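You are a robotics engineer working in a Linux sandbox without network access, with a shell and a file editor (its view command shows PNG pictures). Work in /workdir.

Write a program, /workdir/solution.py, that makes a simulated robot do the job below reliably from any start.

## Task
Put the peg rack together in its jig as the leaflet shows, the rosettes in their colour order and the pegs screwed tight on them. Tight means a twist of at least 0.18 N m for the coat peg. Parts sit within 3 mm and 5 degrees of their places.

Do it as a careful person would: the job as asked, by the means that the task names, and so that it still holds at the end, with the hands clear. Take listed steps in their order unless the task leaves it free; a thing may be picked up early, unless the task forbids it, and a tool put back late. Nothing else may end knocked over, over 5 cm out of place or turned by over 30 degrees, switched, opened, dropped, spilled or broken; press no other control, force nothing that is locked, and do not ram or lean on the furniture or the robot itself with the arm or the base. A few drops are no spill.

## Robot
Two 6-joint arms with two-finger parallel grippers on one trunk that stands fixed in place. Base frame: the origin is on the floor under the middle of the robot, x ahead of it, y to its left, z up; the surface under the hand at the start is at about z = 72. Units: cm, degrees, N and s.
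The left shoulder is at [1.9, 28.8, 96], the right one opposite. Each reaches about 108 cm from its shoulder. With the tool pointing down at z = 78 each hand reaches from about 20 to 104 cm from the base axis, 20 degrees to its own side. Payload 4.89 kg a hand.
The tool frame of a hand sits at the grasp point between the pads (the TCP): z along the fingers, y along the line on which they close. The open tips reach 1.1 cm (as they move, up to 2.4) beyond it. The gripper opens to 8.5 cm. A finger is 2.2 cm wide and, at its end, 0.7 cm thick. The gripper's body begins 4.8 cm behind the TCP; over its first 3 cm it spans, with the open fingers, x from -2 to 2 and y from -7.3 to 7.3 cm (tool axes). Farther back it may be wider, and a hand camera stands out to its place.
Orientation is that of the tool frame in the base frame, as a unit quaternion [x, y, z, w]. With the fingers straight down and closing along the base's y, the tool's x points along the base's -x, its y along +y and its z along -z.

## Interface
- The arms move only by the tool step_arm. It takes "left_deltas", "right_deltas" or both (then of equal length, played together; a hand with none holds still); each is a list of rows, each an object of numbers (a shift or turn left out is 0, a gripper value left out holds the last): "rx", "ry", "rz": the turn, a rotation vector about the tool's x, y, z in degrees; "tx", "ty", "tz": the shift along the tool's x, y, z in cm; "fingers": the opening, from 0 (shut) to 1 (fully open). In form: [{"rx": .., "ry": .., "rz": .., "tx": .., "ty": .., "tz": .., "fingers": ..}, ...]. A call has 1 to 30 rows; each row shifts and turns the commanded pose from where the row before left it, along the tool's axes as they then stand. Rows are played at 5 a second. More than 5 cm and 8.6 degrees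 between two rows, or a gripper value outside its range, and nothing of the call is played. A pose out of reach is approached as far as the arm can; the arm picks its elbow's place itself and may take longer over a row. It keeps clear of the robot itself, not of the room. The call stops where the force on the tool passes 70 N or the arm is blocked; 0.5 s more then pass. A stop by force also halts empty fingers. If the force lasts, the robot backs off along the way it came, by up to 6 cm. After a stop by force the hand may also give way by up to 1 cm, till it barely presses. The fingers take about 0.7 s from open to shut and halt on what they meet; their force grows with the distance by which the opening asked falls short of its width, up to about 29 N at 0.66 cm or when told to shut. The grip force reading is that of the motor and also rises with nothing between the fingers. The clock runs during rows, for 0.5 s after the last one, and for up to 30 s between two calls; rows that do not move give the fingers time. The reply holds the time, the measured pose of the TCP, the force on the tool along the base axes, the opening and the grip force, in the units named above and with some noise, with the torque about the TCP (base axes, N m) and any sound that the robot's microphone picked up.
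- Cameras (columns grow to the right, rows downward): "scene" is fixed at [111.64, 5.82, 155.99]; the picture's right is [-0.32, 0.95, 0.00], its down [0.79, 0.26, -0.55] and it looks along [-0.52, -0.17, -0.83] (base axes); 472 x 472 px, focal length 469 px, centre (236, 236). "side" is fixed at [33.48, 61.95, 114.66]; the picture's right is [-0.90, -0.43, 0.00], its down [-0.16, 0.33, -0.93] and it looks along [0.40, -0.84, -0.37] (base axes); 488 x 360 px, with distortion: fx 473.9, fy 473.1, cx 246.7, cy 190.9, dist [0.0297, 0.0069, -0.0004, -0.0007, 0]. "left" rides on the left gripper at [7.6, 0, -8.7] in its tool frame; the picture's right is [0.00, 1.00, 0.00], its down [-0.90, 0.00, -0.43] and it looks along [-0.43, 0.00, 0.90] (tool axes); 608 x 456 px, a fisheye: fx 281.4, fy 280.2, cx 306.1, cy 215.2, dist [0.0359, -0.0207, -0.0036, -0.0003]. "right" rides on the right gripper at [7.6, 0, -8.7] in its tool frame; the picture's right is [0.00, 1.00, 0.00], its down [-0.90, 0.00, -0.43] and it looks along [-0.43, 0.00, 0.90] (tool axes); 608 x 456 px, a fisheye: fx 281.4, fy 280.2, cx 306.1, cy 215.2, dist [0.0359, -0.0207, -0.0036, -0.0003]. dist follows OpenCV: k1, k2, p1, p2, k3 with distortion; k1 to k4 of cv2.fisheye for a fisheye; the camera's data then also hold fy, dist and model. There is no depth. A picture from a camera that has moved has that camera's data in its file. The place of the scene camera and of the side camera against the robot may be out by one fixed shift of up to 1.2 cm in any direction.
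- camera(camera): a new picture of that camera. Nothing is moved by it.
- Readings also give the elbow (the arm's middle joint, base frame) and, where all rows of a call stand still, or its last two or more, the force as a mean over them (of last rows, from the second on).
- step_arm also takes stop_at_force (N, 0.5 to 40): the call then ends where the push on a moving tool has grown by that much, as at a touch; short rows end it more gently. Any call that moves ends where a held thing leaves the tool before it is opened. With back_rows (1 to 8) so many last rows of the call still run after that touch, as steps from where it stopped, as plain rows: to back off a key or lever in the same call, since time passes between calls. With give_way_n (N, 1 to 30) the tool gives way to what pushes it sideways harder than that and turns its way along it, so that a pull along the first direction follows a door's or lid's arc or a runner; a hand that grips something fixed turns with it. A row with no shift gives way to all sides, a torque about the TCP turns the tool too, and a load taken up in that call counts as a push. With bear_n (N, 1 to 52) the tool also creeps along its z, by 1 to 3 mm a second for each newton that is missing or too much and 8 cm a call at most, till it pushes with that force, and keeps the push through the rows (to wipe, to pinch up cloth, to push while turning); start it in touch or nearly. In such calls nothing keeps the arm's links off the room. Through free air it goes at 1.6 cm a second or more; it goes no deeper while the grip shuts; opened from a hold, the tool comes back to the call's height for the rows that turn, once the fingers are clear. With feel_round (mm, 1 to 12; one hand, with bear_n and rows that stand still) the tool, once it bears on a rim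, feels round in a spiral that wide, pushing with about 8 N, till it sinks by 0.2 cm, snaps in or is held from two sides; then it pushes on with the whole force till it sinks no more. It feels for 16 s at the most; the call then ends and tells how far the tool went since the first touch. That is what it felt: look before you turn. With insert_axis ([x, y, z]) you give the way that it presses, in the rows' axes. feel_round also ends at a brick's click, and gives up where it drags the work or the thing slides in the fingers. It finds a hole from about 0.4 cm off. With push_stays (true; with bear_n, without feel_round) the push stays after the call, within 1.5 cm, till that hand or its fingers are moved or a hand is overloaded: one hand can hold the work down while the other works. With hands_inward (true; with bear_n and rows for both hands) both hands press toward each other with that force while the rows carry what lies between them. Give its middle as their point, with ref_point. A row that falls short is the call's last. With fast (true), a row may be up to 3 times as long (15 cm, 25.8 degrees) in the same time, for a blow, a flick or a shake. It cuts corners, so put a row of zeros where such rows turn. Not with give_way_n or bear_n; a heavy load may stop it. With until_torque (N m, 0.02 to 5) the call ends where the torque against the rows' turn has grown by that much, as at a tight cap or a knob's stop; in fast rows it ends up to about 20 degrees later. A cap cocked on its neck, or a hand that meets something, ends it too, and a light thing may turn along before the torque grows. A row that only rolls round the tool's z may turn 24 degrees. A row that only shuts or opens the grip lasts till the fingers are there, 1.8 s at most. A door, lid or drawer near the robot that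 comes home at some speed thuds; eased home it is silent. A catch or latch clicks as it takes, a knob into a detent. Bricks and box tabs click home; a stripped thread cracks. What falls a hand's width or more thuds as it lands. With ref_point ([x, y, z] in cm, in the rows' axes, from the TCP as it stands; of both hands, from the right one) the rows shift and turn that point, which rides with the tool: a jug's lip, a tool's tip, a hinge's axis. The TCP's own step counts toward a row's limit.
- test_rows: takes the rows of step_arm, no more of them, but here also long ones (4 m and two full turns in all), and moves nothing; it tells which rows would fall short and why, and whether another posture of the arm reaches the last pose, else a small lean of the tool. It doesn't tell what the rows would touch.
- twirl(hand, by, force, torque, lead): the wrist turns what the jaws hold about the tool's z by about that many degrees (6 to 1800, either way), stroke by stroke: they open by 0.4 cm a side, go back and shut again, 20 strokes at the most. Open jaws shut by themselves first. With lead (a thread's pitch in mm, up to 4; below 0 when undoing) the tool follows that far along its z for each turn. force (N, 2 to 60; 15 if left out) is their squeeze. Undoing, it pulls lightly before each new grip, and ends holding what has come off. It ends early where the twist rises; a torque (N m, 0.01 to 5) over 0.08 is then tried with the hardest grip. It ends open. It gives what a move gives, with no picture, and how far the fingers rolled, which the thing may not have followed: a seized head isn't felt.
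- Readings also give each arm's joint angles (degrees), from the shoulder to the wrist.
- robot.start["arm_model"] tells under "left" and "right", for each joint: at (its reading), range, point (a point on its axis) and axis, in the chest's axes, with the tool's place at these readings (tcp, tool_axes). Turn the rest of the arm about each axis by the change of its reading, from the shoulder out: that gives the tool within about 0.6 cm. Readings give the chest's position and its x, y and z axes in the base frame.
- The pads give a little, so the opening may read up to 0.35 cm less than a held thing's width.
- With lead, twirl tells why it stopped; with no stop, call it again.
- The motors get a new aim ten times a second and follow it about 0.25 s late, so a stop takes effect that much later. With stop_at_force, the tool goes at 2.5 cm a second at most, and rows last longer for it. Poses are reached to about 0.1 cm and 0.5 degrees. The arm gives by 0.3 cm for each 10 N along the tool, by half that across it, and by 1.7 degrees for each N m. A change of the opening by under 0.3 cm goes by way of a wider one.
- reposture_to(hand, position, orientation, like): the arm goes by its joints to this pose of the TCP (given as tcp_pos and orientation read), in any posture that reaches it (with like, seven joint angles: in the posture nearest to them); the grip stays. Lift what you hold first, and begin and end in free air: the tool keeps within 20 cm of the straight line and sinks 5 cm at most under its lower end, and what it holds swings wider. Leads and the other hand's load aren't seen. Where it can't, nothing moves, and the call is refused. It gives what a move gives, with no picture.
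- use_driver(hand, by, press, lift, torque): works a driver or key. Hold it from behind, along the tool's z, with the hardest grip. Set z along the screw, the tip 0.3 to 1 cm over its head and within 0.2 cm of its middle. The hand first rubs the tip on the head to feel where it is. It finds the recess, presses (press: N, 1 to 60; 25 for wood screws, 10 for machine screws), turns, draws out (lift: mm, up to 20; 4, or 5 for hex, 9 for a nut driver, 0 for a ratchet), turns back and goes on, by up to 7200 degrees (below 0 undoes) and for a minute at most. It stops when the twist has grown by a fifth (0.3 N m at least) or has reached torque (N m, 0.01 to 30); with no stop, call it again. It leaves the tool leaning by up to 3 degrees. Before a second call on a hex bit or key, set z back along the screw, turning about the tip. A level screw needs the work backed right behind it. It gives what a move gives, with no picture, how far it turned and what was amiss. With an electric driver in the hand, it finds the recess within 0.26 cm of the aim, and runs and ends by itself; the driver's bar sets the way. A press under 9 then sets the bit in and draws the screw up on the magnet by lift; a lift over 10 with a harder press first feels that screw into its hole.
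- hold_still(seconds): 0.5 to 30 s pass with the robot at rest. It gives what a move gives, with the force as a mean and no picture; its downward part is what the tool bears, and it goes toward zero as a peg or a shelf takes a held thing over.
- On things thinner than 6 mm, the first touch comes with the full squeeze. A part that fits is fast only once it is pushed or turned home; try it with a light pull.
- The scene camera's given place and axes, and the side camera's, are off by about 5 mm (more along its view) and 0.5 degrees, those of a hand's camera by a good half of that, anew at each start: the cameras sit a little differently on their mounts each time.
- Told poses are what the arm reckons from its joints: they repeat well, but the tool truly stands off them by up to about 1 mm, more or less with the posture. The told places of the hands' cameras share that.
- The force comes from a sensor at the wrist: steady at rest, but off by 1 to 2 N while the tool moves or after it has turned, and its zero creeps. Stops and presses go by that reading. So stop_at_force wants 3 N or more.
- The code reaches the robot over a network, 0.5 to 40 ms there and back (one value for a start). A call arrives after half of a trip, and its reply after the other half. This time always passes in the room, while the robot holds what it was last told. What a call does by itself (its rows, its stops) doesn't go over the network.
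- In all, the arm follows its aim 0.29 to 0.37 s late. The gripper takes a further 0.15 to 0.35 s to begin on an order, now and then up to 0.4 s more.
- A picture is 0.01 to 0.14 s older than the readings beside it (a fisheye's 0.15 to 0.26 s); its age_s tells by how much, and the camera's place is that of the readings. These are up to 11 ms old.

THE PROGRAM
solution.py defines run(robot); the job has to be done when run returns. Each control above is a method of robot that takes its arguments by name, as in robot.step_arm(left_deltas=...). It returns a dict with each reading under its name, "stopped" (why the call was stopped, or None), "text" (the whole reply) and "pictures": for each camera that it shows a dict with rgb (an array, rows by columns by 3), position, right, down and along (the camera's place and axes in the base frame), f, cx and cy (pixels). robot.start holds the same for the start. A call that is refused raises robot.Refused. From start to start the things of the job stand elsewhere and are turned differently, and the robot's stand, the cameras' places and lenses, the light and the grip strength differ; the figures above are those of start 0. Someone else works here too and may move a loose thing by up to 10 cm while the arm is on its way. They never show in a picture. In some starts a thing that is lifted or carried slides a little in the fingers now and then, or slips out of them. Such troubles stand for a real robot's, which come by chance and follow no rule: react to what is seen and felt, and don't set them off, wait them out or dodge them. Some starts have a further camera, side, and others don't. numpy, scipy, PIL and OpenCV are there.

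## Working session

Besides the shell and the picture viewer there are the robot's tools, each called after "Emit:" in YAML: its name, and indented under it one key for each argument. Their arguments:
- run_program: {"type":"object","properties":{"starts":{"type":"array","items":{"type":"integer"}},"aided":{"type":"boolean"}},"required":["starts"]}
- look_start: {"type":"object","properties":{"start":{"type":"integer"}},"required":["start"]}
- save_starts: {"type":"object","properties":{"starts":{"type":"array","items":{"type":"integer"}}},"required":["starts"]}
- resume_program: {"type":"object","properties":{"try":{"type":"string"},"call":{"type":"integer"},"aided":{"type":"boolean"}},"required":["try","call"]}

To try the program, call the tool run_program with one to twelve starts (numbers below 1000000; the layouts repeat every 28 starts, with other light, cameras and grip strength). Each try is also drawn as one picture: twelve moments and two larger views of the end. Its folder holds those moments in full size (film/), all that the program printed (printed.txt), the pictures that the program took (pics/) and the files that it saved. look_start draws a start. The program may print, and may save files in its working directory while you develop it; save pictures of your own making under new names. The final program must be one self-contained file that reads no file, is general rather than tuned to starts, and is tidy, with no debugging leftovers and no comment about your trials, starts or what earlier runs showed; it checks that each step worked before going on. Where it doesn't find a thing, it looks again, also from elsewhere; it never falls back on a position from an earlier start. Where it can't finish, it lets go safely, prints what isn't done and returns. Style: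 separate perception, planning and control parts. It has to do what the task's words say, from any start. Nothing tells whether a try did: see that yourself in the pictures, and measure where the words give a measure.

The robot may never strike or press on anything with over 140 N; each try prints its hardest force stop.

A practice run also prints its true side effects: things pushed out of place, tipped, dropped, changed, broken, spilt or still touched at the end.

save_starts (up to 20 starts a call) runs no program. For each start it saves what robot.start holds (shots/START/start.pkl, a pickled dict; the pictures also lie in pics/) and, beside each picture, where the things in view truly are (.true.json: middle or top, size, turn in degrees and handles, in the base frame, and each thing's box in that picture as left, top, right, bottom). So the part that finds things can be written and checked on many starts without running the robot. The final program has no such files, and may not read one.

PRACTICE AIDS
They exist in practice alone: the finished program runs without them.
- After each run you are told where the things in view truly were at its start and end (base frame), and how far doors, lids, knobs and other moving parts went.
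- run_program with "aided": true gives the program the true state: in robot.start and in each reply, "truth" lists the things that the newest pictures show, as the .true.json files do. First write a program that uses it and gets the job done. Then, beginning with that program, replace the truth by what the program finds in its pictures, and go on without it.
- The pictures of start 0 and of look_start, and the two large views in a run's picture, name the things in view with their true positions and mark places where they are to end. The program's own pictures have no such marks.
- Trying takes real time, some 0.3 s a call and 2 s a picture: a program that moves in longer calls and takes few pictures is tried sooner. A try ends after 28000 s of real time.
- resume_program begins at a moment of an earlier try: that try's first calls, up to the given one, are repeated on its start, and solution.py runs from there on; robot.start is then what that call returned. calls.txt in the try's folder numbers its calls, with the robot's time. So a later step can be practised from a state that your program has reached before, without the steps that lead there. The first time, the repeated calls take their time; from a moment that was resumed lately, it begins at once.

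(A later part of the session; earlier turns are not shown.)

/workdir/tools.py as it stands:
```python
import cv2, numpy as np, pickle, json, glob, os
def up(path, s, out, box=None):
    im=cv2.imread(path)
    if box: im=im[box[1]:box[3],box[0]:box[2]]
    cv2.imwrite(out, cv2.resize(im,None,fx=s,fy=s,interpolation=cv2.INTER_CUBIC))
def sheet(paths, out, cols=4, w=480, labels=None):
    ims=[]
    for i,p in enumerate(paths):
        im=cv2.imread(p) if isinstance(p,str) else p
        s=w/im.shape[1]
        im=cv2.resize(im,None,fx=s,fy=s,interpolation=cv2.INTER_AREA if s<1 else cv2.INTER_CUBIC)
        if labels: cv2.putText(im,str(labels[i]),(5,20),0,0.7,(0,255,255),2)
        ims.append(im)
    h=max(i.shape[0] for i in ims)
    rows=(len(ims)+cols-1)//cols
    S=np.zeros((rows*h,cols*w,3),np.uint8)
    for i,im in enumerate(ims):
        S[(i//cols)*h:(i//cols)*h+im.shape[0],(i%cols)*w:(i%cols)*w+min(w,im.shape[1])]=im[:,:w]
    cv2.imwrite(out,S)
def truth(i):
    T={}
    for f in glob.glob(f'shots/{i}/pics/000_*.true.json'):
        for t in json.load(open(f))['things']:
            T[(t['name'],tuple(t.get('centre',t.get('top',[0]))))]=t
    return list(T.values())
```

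```bash
cd /workdir && ls runs/004_start0 runs/004_start0/pics; head -40 runs/004_start0/printed.txt; cat runs/004_start0/calls.txt | cut -c1-200 | head -20; grep -l leaflet shots/*/pics/*.true.json | head -3; python3 -c "
from tools import *
for i in range(28):
    T=truth(i)
    s=[t for t in T if t['name']=='rack shelf'][0]
    for t in T:
        if t['name'] in('rack leaflet','pump head','sponge') or (i==26 and 'peg' in t['name']): print(i,s['centre'],t)
"
```

```text
runs/004_start0:
calls.txt
film
film.png
pics
printed.txt
shots.pkl
solution.py

runs/004_start0/pics:
000_left.json
000_left.png
000_right.json
000_right.png
000_scene.json
000_scene.png
000_side.json
000_side.png
004_left.json
004_left.png
006_left.json
006_left.png
008_left.json
008_left.png
011_left.json
011_left.png
013_left.json
013_left.png
015_left.json
015_left.png
017_left.json
017_left.png
020_left.json
020_left.png
022_left.json
022_left.png
024_left.json
024_left.png
026_left.json
026_left.png
029_left.json
029_left.png
031_left.json
031_left.png
033_left.json
033_left.png
035_left.json
035_left.png
038_left.json
038_left.png
040_left.json
040_left.png
right go [ 55 -45 105] err [ 0.02 -0.05  0.11] [ 0.11 -0.11  0.  ] f [-0.2  0.7 -0.3] t 2.3
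clock: 2.3
left_tcp_pos: [54.58, 12.95, 107.58]
left_orientation: [0.0, 1.0, 0.0, 0.0]
left_contact_force: [0.2, -0.3, -0.2]
left_moment: [0.04, 0.01, 0.0]
left_grip_width: 8.51
left_gripper_force: 0.1
left_joint angles: [17.2, 8.5, 0.0, 90.7, 99.2, 90.0, 17.2]
left_elbow: [11.8, 39.5, 138.0]
right_tcp_pos: [55.02, -45.05, 105.11]
right_orientation: [0.001, 1.0, 0.001, 0.001]
right_contact_force: [-0.2, 0.7, -0.3]
right_moment: [-0.09, -0.02, 0.02]
right_grip_width: 8.51
right_gripper_force: 0.0
right_joint angles: [-19.4, -1.2, 0.0, 104.8, 103.7, 89.9, -19.3]
right_elbow: [5.41, -41.0, 138.51]
right joints allow a turn about the tool's z of: [190.0, -150.0]
chest position: [-0.02, -0.01, 96.0]
chest axes: [[1.0, -0.0001, 0.0], [0.0001, 1.0, 0.0], [0.0, 0.0, 1.0]] dict_keys(['stopped', 'text', 'clock', 'left_tcp_pos', 'left_orientation', 'left_contact_force', 'left_moment', 'left_grip_width', 'left_gripper_force', 'left_joint angles', 'left_elbow', 'right_tcp_pos', 'right_orientation', 'right_contact_force', 'right_moment', 'right_grip_width', 'right_gripper_force', 'right_joint angles', 'right_elbow', "right joints allow a turn about the tool's z of", 'chest position', 'chest axes', 'truth', 'pictures']) dict_keys([])
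left go [ 78.5  -8.  105. ] err [-0.02 -0.08  0.03] [0.07 0.34 0.14] f [-1.3  0.  -1.3] t 5.1
taken dict_keys(['stopped', 'text', 'taken', 'truth', 'pictures'])
left go [90.5  2.  98. ] err [-0.01 -0.06  0.07] [-0.04  0.23  0.11] f [-2.3 -0.2 -0.7] t 7.0
left go [90.5 -8.  98. ] err [-0.02 -0.02 -0.02] [0.03 0.23 0.25] f [-2.2 -0.9 -1.1] t 8.5
left go [ 90.5 -18.   98. ] err [-0.18  2.62 -0.04] [-0.32 -0.24 -0.12] f [-2.  -0.5 -1.4] t 10.3
left go [ 85.5 -18.   90. ] err [-0.16  2.64 -0.03] [-0.44 -0.28 -0.14] f [-1.8  0.1 -0.8] t 11.8
left go [85.5 -8.  90. ] err [-0.11  2.59 -0.01] [-0.51 -0.28 -0.28] f [-1.9 -0.4 -0.8] t 13.3
left go [85.5  2.  90. ] err [-0.16  2.68 -0.1 ] [-0.4  -0.28 -0.25] f [-1.8  0.  -1.2] t 14.8
left go [73.5 12.  92. ] err [-0.08  2.68 -0.13] [-0.11 -0.46 -0.11] f [-0.1 -0.3 -0.7] t 16.7
left go [73.5 19.  82. ] err [-0.04  2.62 -0.15] [-0.23 -0.23 -0.11] f [-0.1  0.  -0.4] t 18.4
left go [73.5  7.  84. ] err [-0.13  2.67 -0.17] [ 0.   -0.11 -0.11] f [-0.5  0.3 -0.2] t 20.1
left go [77.5  7.  84. ] err [-0.11  2.58 -0.11] [-0.11 -0.11 -0.11] f [-0.3 -0.1 -0.6] t 21.2
left go [77.5 -8.  84. ] err [-0.11  2.65 -0.16] [ 0.   -0.11 -0.11] f [0.6 0.  0. ] t 22.9
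left go [65.5 -8.  86. ] err [-0.08  2.7  -0.18] [-0.11 -0.34 -0.11] f [-0.3  0.  -0.3] t 24.6
left go [55.5 -3.  86. ] err [-0.1   2.68 -0.11] [-0.49  0.08 -0.33] f [-1.8 -0.4 -1. ] t 26.5
left go [58.5  1.  83. ] err [-0.09  2.64 -0.11] [-0.34 -0.28 -0.39] f [-1.9  0.2 -1.2] t 27.6
left go [58.5 19.  80. ] err [-0.06  2.59 -0.17] [-0.34 -0.39 -0.39] f [-1.9 -0.5 -1. ] t 29.7
left go [ 58.5  19.  100. ] err [-0.17  2.63 -0.14] [-0.23 -0.34 -0.23] f [ 0.1  0.1 -0.2] t 31.9
1 2.3 s step_arm
2 5.1 s step_arm
3 5.2 s camera
4 7.0 s step_arm
5 7.1 s camera
6 8.5 s step_arm
7 8.6 s camera
8 10.3 s step_arm
9 10.4 s camera
10 11.8 s step_arm
11 11.9 s camera
12 13.3 s step_arm
13 13.4 s camera
14 14.8 s step_arm
15 14.8 s camera
16 16.7 s step_arm
17 16.8 s camera
18 18.4 s step_arm
19 18.4 s camera
20 20.1 s step_arm
shots/23/pics/000_left.true.json
shots/23/pics/000_right.true.json
shots/23/pics/000_scene.true.json
15 [83.3, -3.0, 77.1] {'name': 'sponge', 'centre': [84.5, 52.2, 73.6], 'corners': [[89.2, 54.9, 72.3], [80.2, 55.5, 72.3], [79.8, 49.5, 73.7], [88.8, 48.9, 74.9]], 'top_z': 75.2, 'box': [374, 245, 424, 301]}
22 [73.3, 7.0, 77.1] {'name': 'pump head', 'centre': [105.5, 38.1, 96.6], 'size': [2.2, 2.2, 12.2], 'yaw': -91.0, 'tilt': 90, 'foot_top_z': [95.5, 97.7]}
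23 [78.3, 2.0, 77.1] {'name': 'rack leaflet', 'centre': [91.2, 14.5, 86.2], 'size': [42.0, 15.5, 28.3], 'yaw': -89.0, 'tilt': 0, 'foot_top_z': [72.0, 100.3], 'box': [67, 250, 360, 452]}
26 [73.3, -3.0, 77.1] {'name': 'coat peg', 'centre': [59.0, -32.7, 75.7], 'size': [2.8, 2.8, 5.6], 'yaw': 70.0, 'tilt': 0, 'foot_top_z': [72.9, 78.5], 'box': [-9, 134, 14, 157]}
26 [73.3, -3.0, 77.1] {'name': 'coat peg', 'centre': [47.0, -24.1, 74.8], 'size': [2.8, 2.8, 5.6], 'yaw': 121.0, 'tilt': 0, 'foot_top_z': [72.0, 77.6], 'box': [2, 60, 35, 98]}
26 [73.3, -3.0, 77.1] {'name': 'coat peg', 'centre': [66.2, -37.1, 73.5], 'size': [2.8, 2.8, 5.6], 'yaw': -12.0, 'tilt': 95, 'foot_top_z': [71.5, 75.6], 'box': [0, 167, 15, 182]}
26 [73.3, -3.0, 77.1] {'name': 'coat peg', 'centre': [72.4, -27.7, 75.7], 'size': [2.8, 2.8, 5.6], 'yaw': -80.0, 'tilt': 0, 'foot_top_z': [72.9, 78.5], 'box': [15, 192, 36, 212]}
26 [73.3, -3.0, 77.1] {'name': 'pump head', 'centre': [105.5, 28.1, 96.6], 'size': [2.2, 2.2, 12.2], 'yaw': -91.0, 'tilt': 90, 'foot_top_z': [95.5, 97.7]}
```

View /workdir/runs/004_start0/film.png

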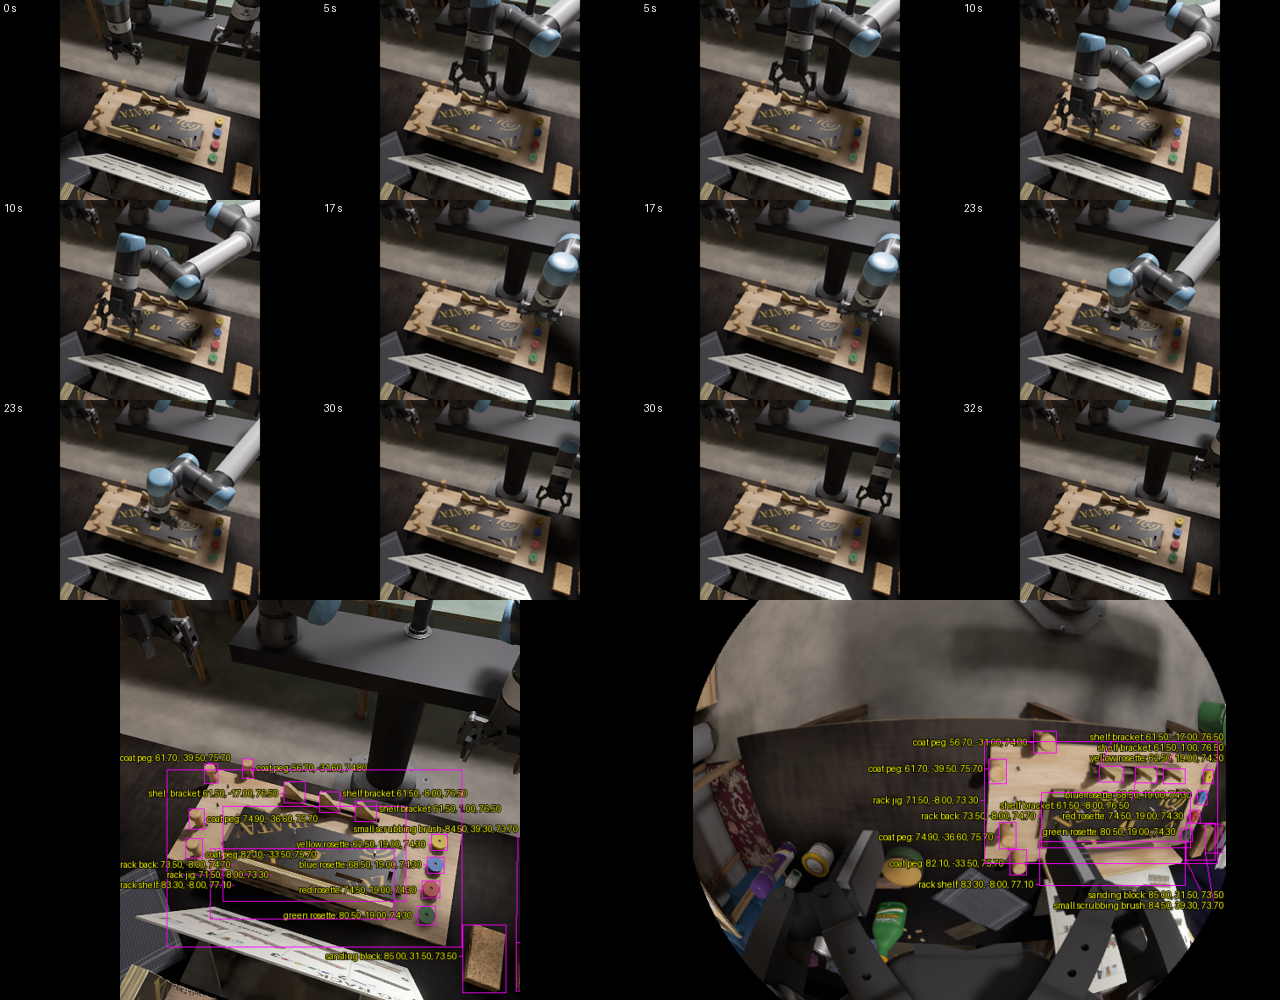

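```bash
cd /workdir && python3 -c "
from tools import *
S=pickle.load(open('runs/004_start0/shots.pkl','rb'))
ims=[np.ascontiguousarray(s['rgb'][::-1,::-1,::-1]) for s in S]
sheet(ims[:6],'tmp/a.png',3,608,range(6))
sheet(ims[7:13],'tmp/b.png',3,608,range(7,13))
sheet(ims[13:17],'tmp/c.png',2,912,range(13,17))
"
```

```text
(no output)
```

View /workdir/tmp/a.png

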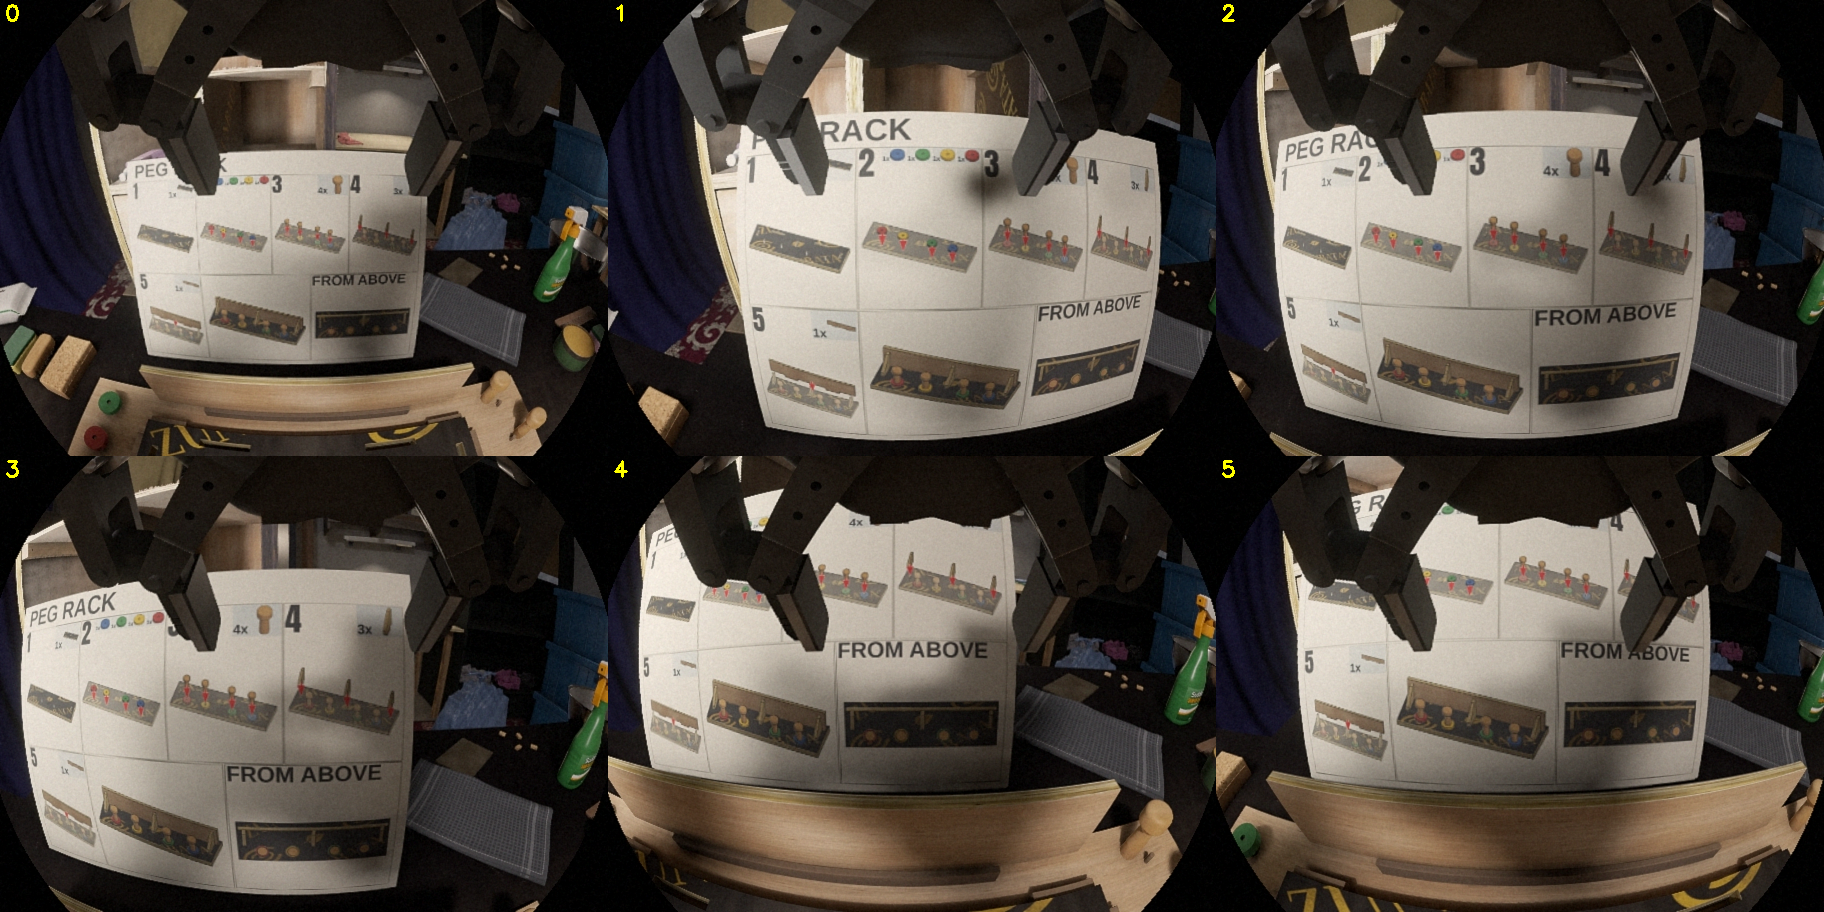

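View /workdir/tmp/b.png

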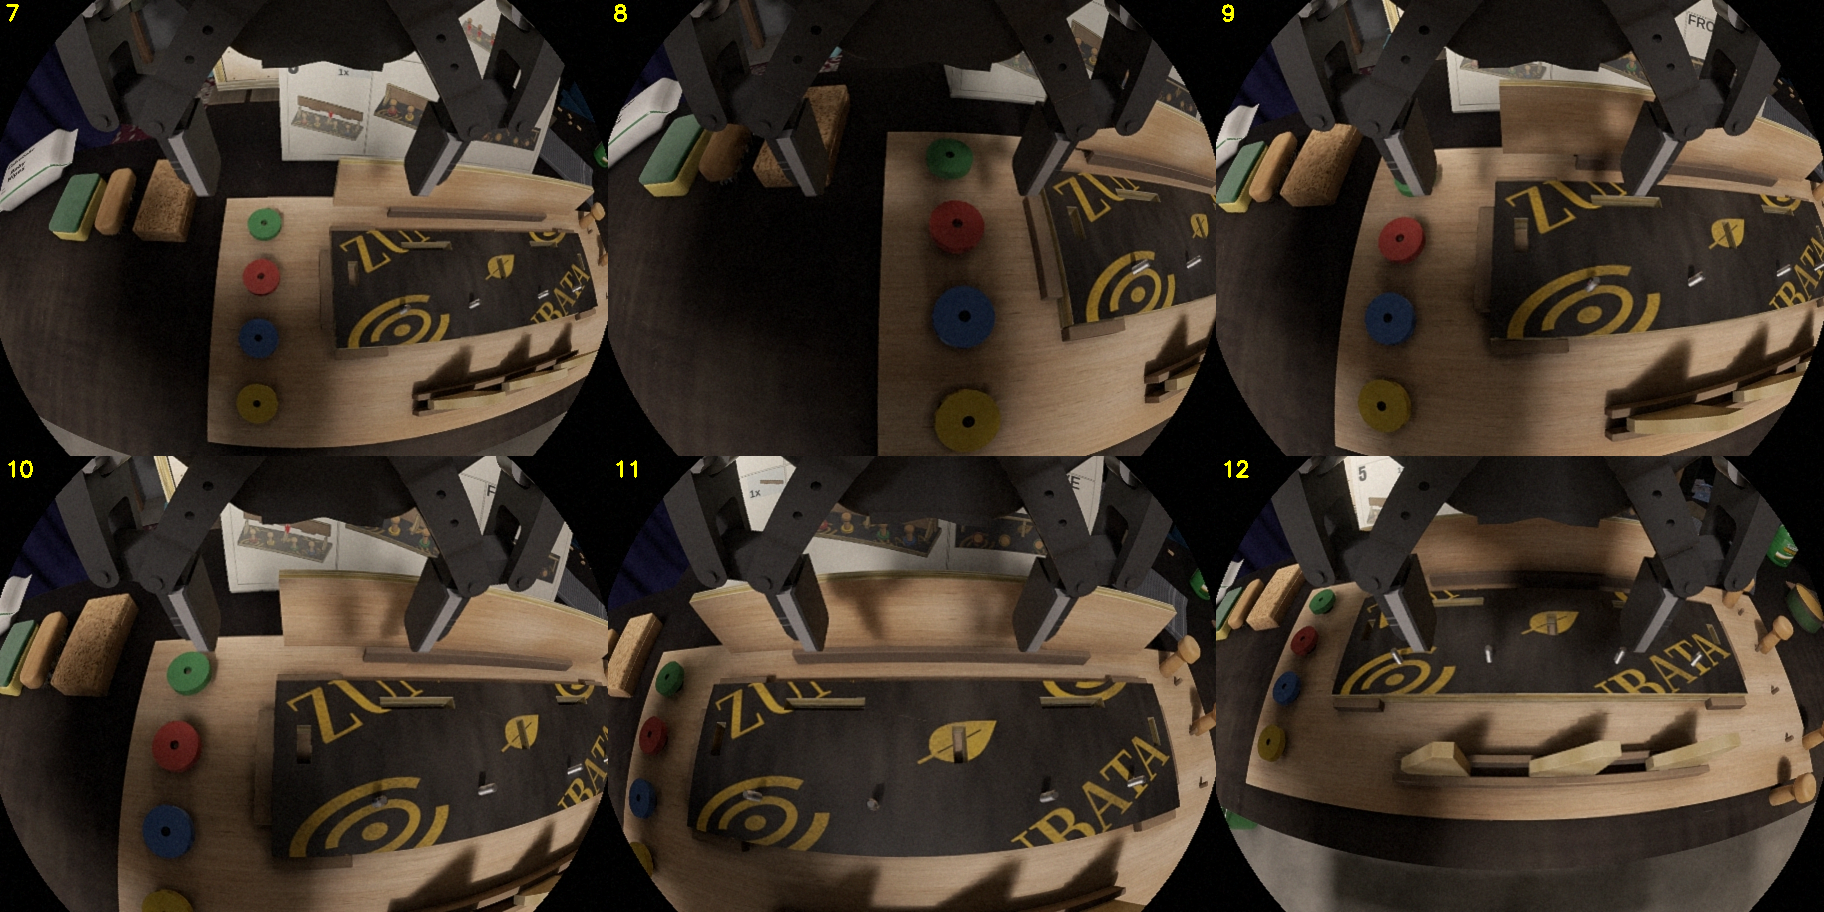

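View /workdir/tmp/c.png

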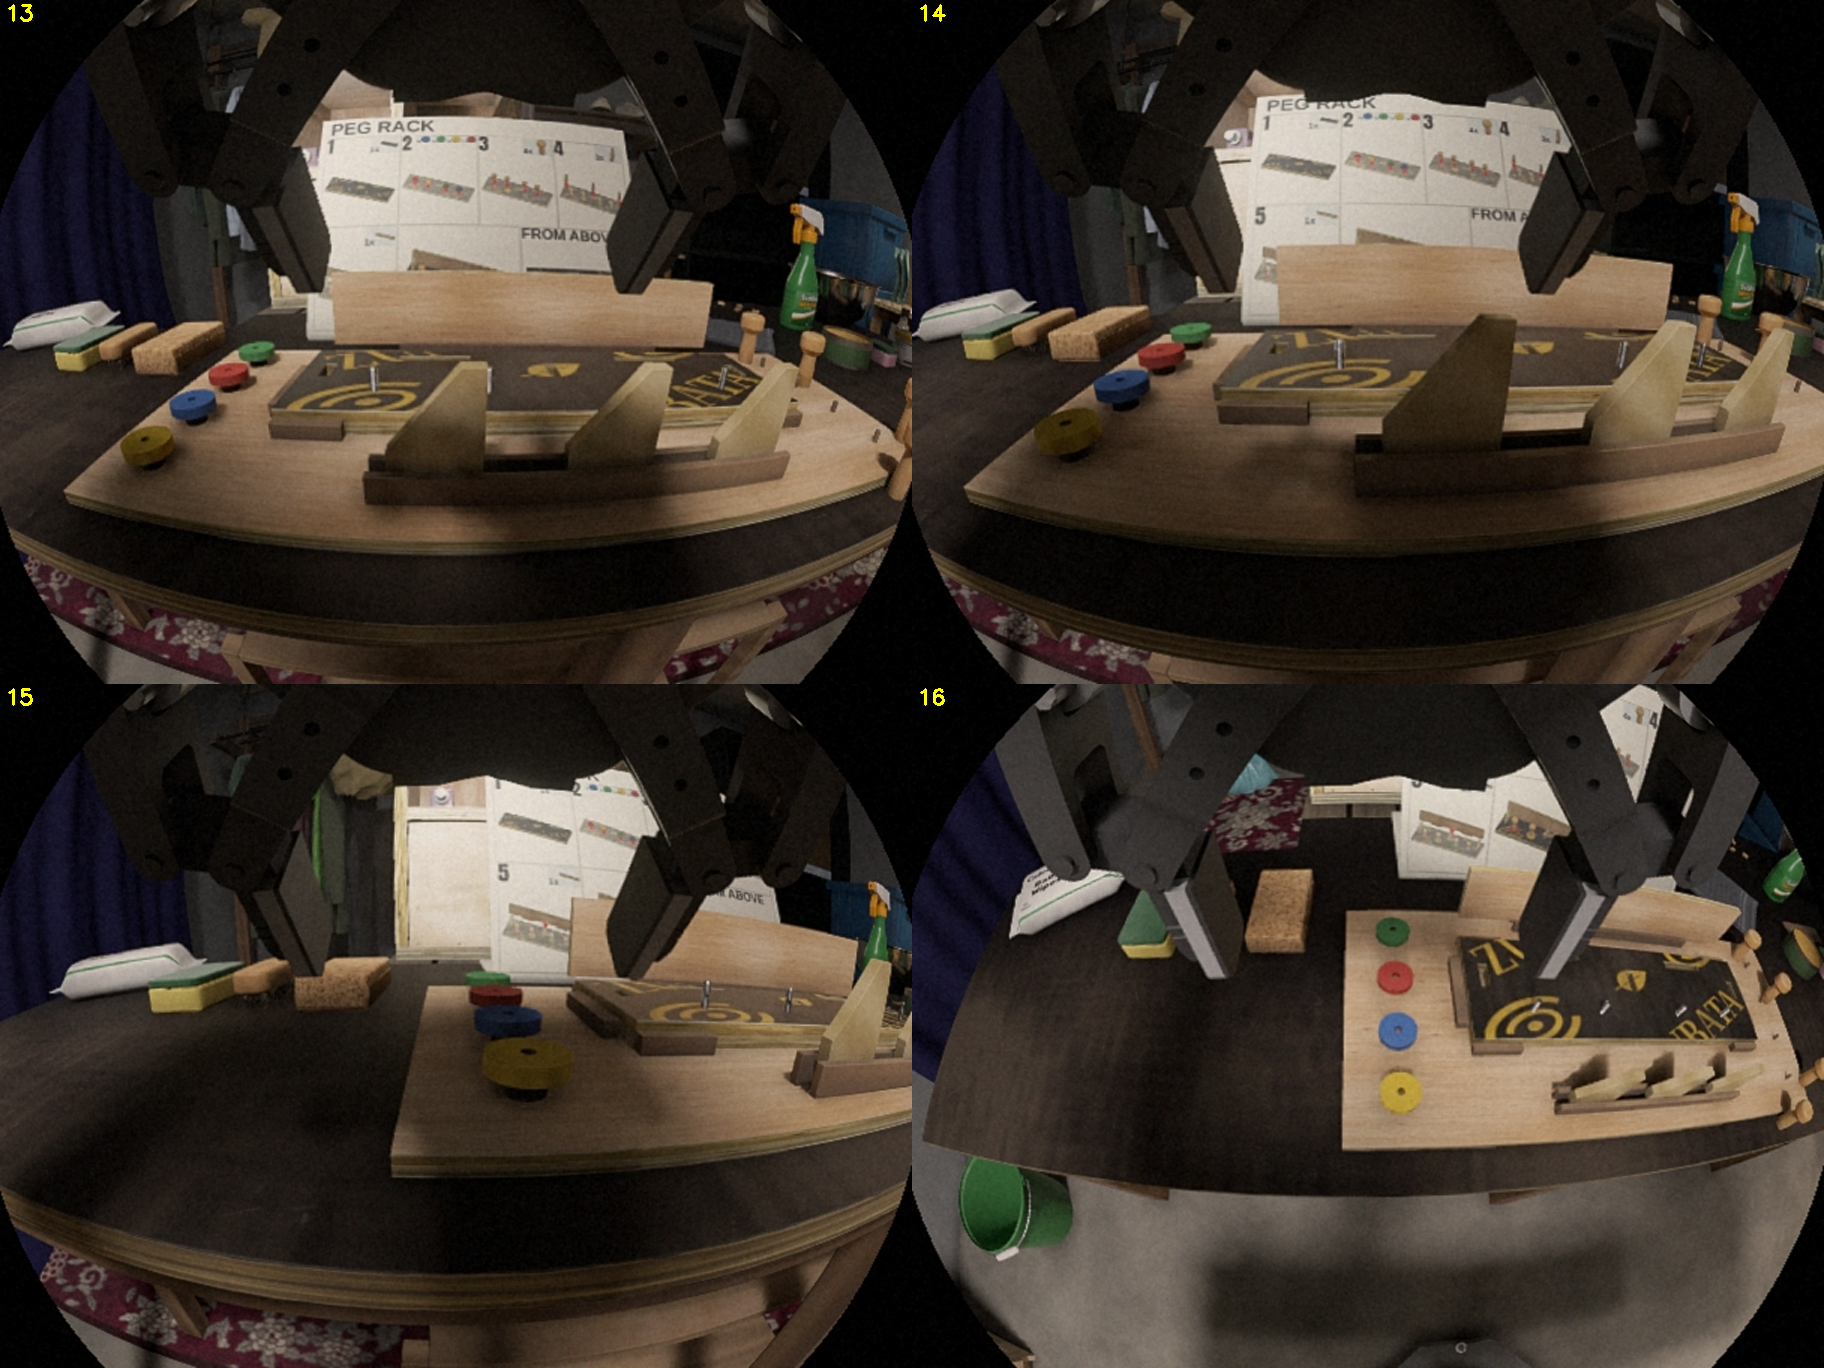

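```bash
cd /workdir && cat > cam.py <<'E'
import numpy as np, cv2
from scipy.spatial.transform import Rotation as Rot
class Cam:
    def __init__(s,p):
        s.rgb=p.get('rgb'); s.pos=np.array(p['position'],float)
        M=np.array([p['right'],p['down'],p['along']],float).T
        u,_,vt=np.linalg.svd(M); s.R=u@vt
        s.fx=p['f']; s.fy=p.get('fy',p['f']); s.cx=p['cx']; s.cy=p['cy']; s.model=p.get('model'); s.k=np.array(p.get('dist',[0]*5),float)
    def project(s,P):
        q=(np.asarray(P,float)-s.pos)@s.R
        x,y,z=q[...,0],q[...,1],q[...,2]
        if s.model=='fisheye':
            r=np.hypot(x,y)+1e-12; t=np.arctan2(r,z); t2=t*t; k=s.k
            td=t*(1+t2*(k[0]+t2*(k[1]+t2*(k[2]+t2*k[3]))))
            td=np.where(t>1.35,10,td)
            a,b=x*td/r,y*td/r
        else:
            z=np.maximum(z,1e-3); a,b=x/z,y/z
            if s.model:
                k=s.k; r2=a*a+b*b; g=1+r2*(k[0]+r2*(k[1]+r2*k[4]))
                a,b=a*g+2*k[2]*a*b+k[3]*(r2+2*a*a), b*g+k[2]*(r2+2*b*b)+2*k[3]*a*b
        return np.stack([a*s.fx+s.cx,b*s.fy+s.cy],-1)
    def ray(s,uv):
        uv=np.asarray(uv,float); a=(uv[...,0]-s.cx)/s.fx; b=(uv[...,1]-s.cy)/s.fy
        if s.model=='fisheye':
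            td=np.hypot(a,b)+1e-12; t=td.copy(); k=s.k
            for _ in range(20):
                t2=t*t; t=td/(1+t2*(k[0]+t2*(k[1]+t2*(k[2]+t2*k[3]))))
            d=np.stack([a/td*np.sin(t),b/td*np.sin(t),np.cos(t)],-1)
        else:
            x,y=a,b
            if s.model:
                k=s.k
                for _ in range(20):
                    r2=x*x+y*y; g=1+r2*(k[0]+r2*(k[1]+r2*k[4]))
                    x,y=(a-2*k[2]*x*y-k[3]*(r2+2*x*x))/g,(b-k[2]*(r2+2*y*y)-2*k[3]*x*y)/g
            d=np.stack([x,y,np.ones_like(x)],-1); d/=np.linalg.norm(d,axis=-1,keepdims=True)
        return d@s.R.T
    def hit(s,uv,z):
        d=s.ray(uv); return s.pos+d*((z-s.pos[2])/d[...,2:3])
    def sample(s,P,img=None):
        uv=s.project(P).astype(np.float32)
        return cv2.remap(s.rgb if img is None else img,uv[...,0],uv[...,1],cv2.INTER_CUBIC)
    def ortho(s,c,xr,yr,z,res):
        """x up, y left"""
        xs=np.arange(xr[1],xr[0],-1/res); ys=np.arange(yr[1],yr[0],-1/res)
        X,Y=np.meshgrid(xs,ys,indexing='ij')
        return s.sample(np.stack([X+c[0],Y+c[1],np.full_like(X,z)],-1))
    def plane(s,o,u,v,w,h,res):
        U,V=np.meshgrid(np.arange(0,w,1/res),np.arange(0,h,1/res))
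        return s.sample(np.array(o)+U[...,None]*np.array(u)+V[...,None]*np.array(v))
def bright(im,g=0.6):
    return (255*(im/255.)**g).astype(np.uint8)
def grid(im,xr,yr,res,step=1):
    im=im.copy()
    for x in np.arange(np.ceil(xr[0]),xr[1],step):
        r=int(round((xr[1]-x)*res)); im[r:r+1,::4]=(0,255,255); cv2.putText(im,'%g'%x,(0,r),0,.4,(255,255,255),1)
    for y in np.arange(np.ceil(yr[0]),yr[1],step):
        r=int(round((yr[1]-y)*res)); im[::4,r:r+1]=(0,255,255); cv2.putText(im,'%g'%y,(r,10),0,.35,(255,255,255),1)
    return im
def save(n,im): cv2.imwrite('tmp/'+n+'.png',np.ascontiguousarray(im[...,::-1]) if im.ndim==3 else im)
E
python3 -c "
from tools import *; from cam import *
S=pickle.load(open('runs/004_start0/shots.pkl','rb'))
a=cv2.resize(bright(S[1]['rgb'][::-1,::-1][130:430,120:560],.8),None,fx=3.5,fy=3.5,interpolation=cv2.INTER_CUBIC)
b=cv2.resize(bright(S[4]['rgb'][::-1,::-1][80:320,20:420],.6),None,fx=4,fy=4,interpolation=cv2.INTER_CUBIC)
save('a',a);save('b',b)
c=[73.5,-8]
xr=(-8,12);yr=(-22,22)
save('c',np.vstack([grid(bright(Cam(S[i]).ortho(c,xr,yr,74.7,40)),xr,yr,40,2) for i in (10,11)]))
for i in range(28):
    d=pickle.load(open(f'shots/{i}/start.pkl','rb'))
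    for h in ['left','right']:
        p=d['pictures'][h]; R=Rot.from_quat(d[h+'_orientation']).as_matrix()
        if h=='left' or i<3: print(i,h,p['rgb'].shape,p['f'],p.get('fy'),p['cx'],p['cy'],p.get('model'),p.get('dist'),np.round(R.T@(p['position']-d[h+'_tcp_pos']),2),np.round(R.T@p['along'],3))
"
```

```text
0 left (456, 608, 3) 281.4 280.2 306.1 215.2 fisheye [ 0.0359 -0.0207 -0.0036 -0.0003] [ 7.66  0.   -8.68] [-0.43  -0.     0.903]
0 right (456, 608, 3) 281.4 280.2 306.1 215.2 fisheye [ 0.0359 -0.0207 -0.0036 -0.0003] [ 7.66 -0.05 -8.7 ] [-0.43  -0.001  0.903]
1 left (456, 608, 3) 281.4 280.2 306.1 215.2 fisheye [ 0.0359 -0.0207 -0.0036 -0.0003] [ 7.63  0.02 -8.68] [-0.43   0.     0.903]
1 right (456, 608, 3) 281.4 280.2 306.1 215.2 fisheye [ 0.0359 -0.0207 -0.0036 -0.0003] [ 7.64  0.06 -8.71] [-0.43   0.002  0.903]
2 left (456, 608, 3) 281.4 280.2 306.1 215.2 fisheye [ 0.0359 -0.0207 -0.0036 -0.0003] [ 7.62 -0.01 -8.69] [-0.43   0.001  0.903]
2 right (456, 608, 3) 281.4 280.2 306.1 215.2 fisheye [ 0.0359 -0.0207 -0.0036 -0.0003] [ 7.65  0.   -8.68] [-0.429  0.001  0.903]
3 left (456, 608, 3) 281.4 280.2 306.1 215.2 fisheye [ 0.0359 -0.0207 -0.0036 -0.0003] [ 7.61  0.01 -8.7 ] [-0.43  -0.001  0.903]
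4 left (456, 608, 3) 281.4 280.2 306.1 215.2 fisheye [ 0.0359 -0.0207 -0.0036 -0.0003] [ 7.61 -0.02 -8.67] [-0.43  -0.001  0.903]
5 left (456, 608, 3) 281.4 280.2 306.1 215.2 fisheye [ 0.0359 -0.0207 -0.0036 -0.0003] [ 7.62 -0.02 -8.69] [-0.43   0.     0.903]
6 left (456, 608, 3) 281.4 280.2 306.1 215.2 fisheye [ 0.0359 -0.0207 -0.0036 -0.0003] [ 7.66  0.01 -8.68] [-0.431  0.     0.902]
7 left (456, 608, 3) 281.4 280.2 306.1 215.2 fisheye [ 0.0359 -0.0207 -0.0036 -0.0003] [ 7.72  0.02 -8.68] [-0.43   0.     0.903]
8 left (456, 608, 3) 281.4 280.2 306.1 215.2 fisheye [ 0.0359 -0.0207 -0.0036 -0.0003] [ 7.63  0.04 -8.69] [-0.43   0.001  0.903]
9 left (456, 608, 3) 281.4 280.2 306.1 215.2 fisheye [ 0.0359 -0.0207 -0.0036 -0.0003] [ 7.61  0.   -8.69] [-0.43   0.001  0.903]
10 left (456, 608, 3) 281.4 280.2 306.1 215.2 fisheye [ 0.0359 -0.0207 -0.0036 -0.0003] [ 7.64 -0.04 -8.69] [-0.43  -0.     0.903]
11 left (456, 608, 3) 281.4 280.2 306.1 215.2 fisheye [ 0.0359 -0.0207 -0.0036 -0.0003] [ 7.7  -0.03 -8.64] [-0.431 -0.     0.902]
12 left (456, 608, 3) 281.4 280.2 306.1 215.2 fisheye [ 0.0359 -0.0207 -0.0036 -0.0003] [ 7.64 -0.01 -8.69] [-0.431  0.     0.902]
13 left (456, 608, 3) 281.4 280.2 306.1 215.2 fisheye [ 0.0359 -0.0207 -0.0036 -0.0003] [ 7.63  0.03 -8.69] [-0.431 -0.     0.902]
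14 left (456, 608, 3) 281.4 280.2 306.1 215.2 fisheye [ 0.0359 -0.0207 -0.0036 -0.0003] [ 7.62  0.06 -8.6 ] [-0.43   0.     0.903]
15 left (456, 608, 3) 281.4 280.2 306.1 215.2 fisheye [ 0.0359 -0.0207 -0.0036 -0.0003] [ 7.65  0.04 -8.69] [-0.43   0.001  0.903]
16 left (456, 608, 3) 281.4 280.2 306.1 215.2 fisheye [ 0.0359 -0.0207 -0.0036 -0.0003] [ 7.64 -0.02 -8.67] [-0.43  -0.001  0.903]
17 left (456, 608, 3) 281.4 280.2 306.1 215.2 fisheye [ 0.0359 -0.0207 -0.0036 -0.0003] [ 7.68 -0.02 -8.67] [-0.43   0.     0.903]
18 left (456, 608, 3) 281.4 280.2 306.1 215.2 fisheye [ 0.0359 -0.0207 -0.0036 -0.0003] [ 7.62  0.03 -8.68] [-0.431 -0.001  0.902]
19 left (456, 608, 3) 281.4 280.2 306.1 215.2 fisheye [ 0.0359 -0.0207 -0.0036 -0.0003] [ 7.62 -0.02 -8.68] [-0.432  0.001  0.902]
20 left (456, 608, 3) 281.4 280.2 306.1 215.2 fisheye [ 0.0359 -0.0207 -0.0036 -0.0003] [ 7.64 -0.01 -8.66] [-0.429  0.     0.903]
21 left (456, 608, 3) 281.4 280.2 306.1 215.2 fisheye [ 0.0359 -0.0207 -0.0036 -0.0003] [ 7.65 -0.02 -8.71] [-0.432 -0.002  0.902]
22 left (456, 608, 3) 281.4 280.2 306.1 215.2 fisheye [ 0.0359 -0.0207 -0.0036 -0.0003] [ 7.69  0.   -8.69] [-0.432 -0.001  0.902]
23 left (456, 608, 3) 281.4 280.2 306.1 215.2 fisheye [ 0.0359 -0.0207 -0.0036 -0.0003] [ 7.63  0.04 -8.67] [-0.43  -0.001  0.903]
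24 left (456, 608, 3) 281.4 280.2 306.1 215.2 fisheye [ 0.0359 -0.0207 -0.0036 -0.0003] [ 7.62 -0.03 -8.7 ] [-0.43   0.001  0.903]
25 left (456, 608, 3) 281.4 280.2 306.1 215.2 fisheye [ 0.0359 -0.0207 -0.0036 -0.0003] [ 7.64  0.05 -8.68] [-0.429 -0.     0.903]
26 left (456, 608, 3) 281.4 280.2 306.1 215.2 fisheye [ 0.0359 -0.0207 -0.0036 -0.0003] [ 7.64 -0.04 -8.67] [-0.43  -0.001  0.903]
27 left (456, 608, 3) 281.4 280.2 306.1 215.2 fisheye [ 0.0359 -0.0207 -0.0036 -0.0003] [ 7.66 -0.02 -8.69] [-0.43  -0.001  0.903]
```

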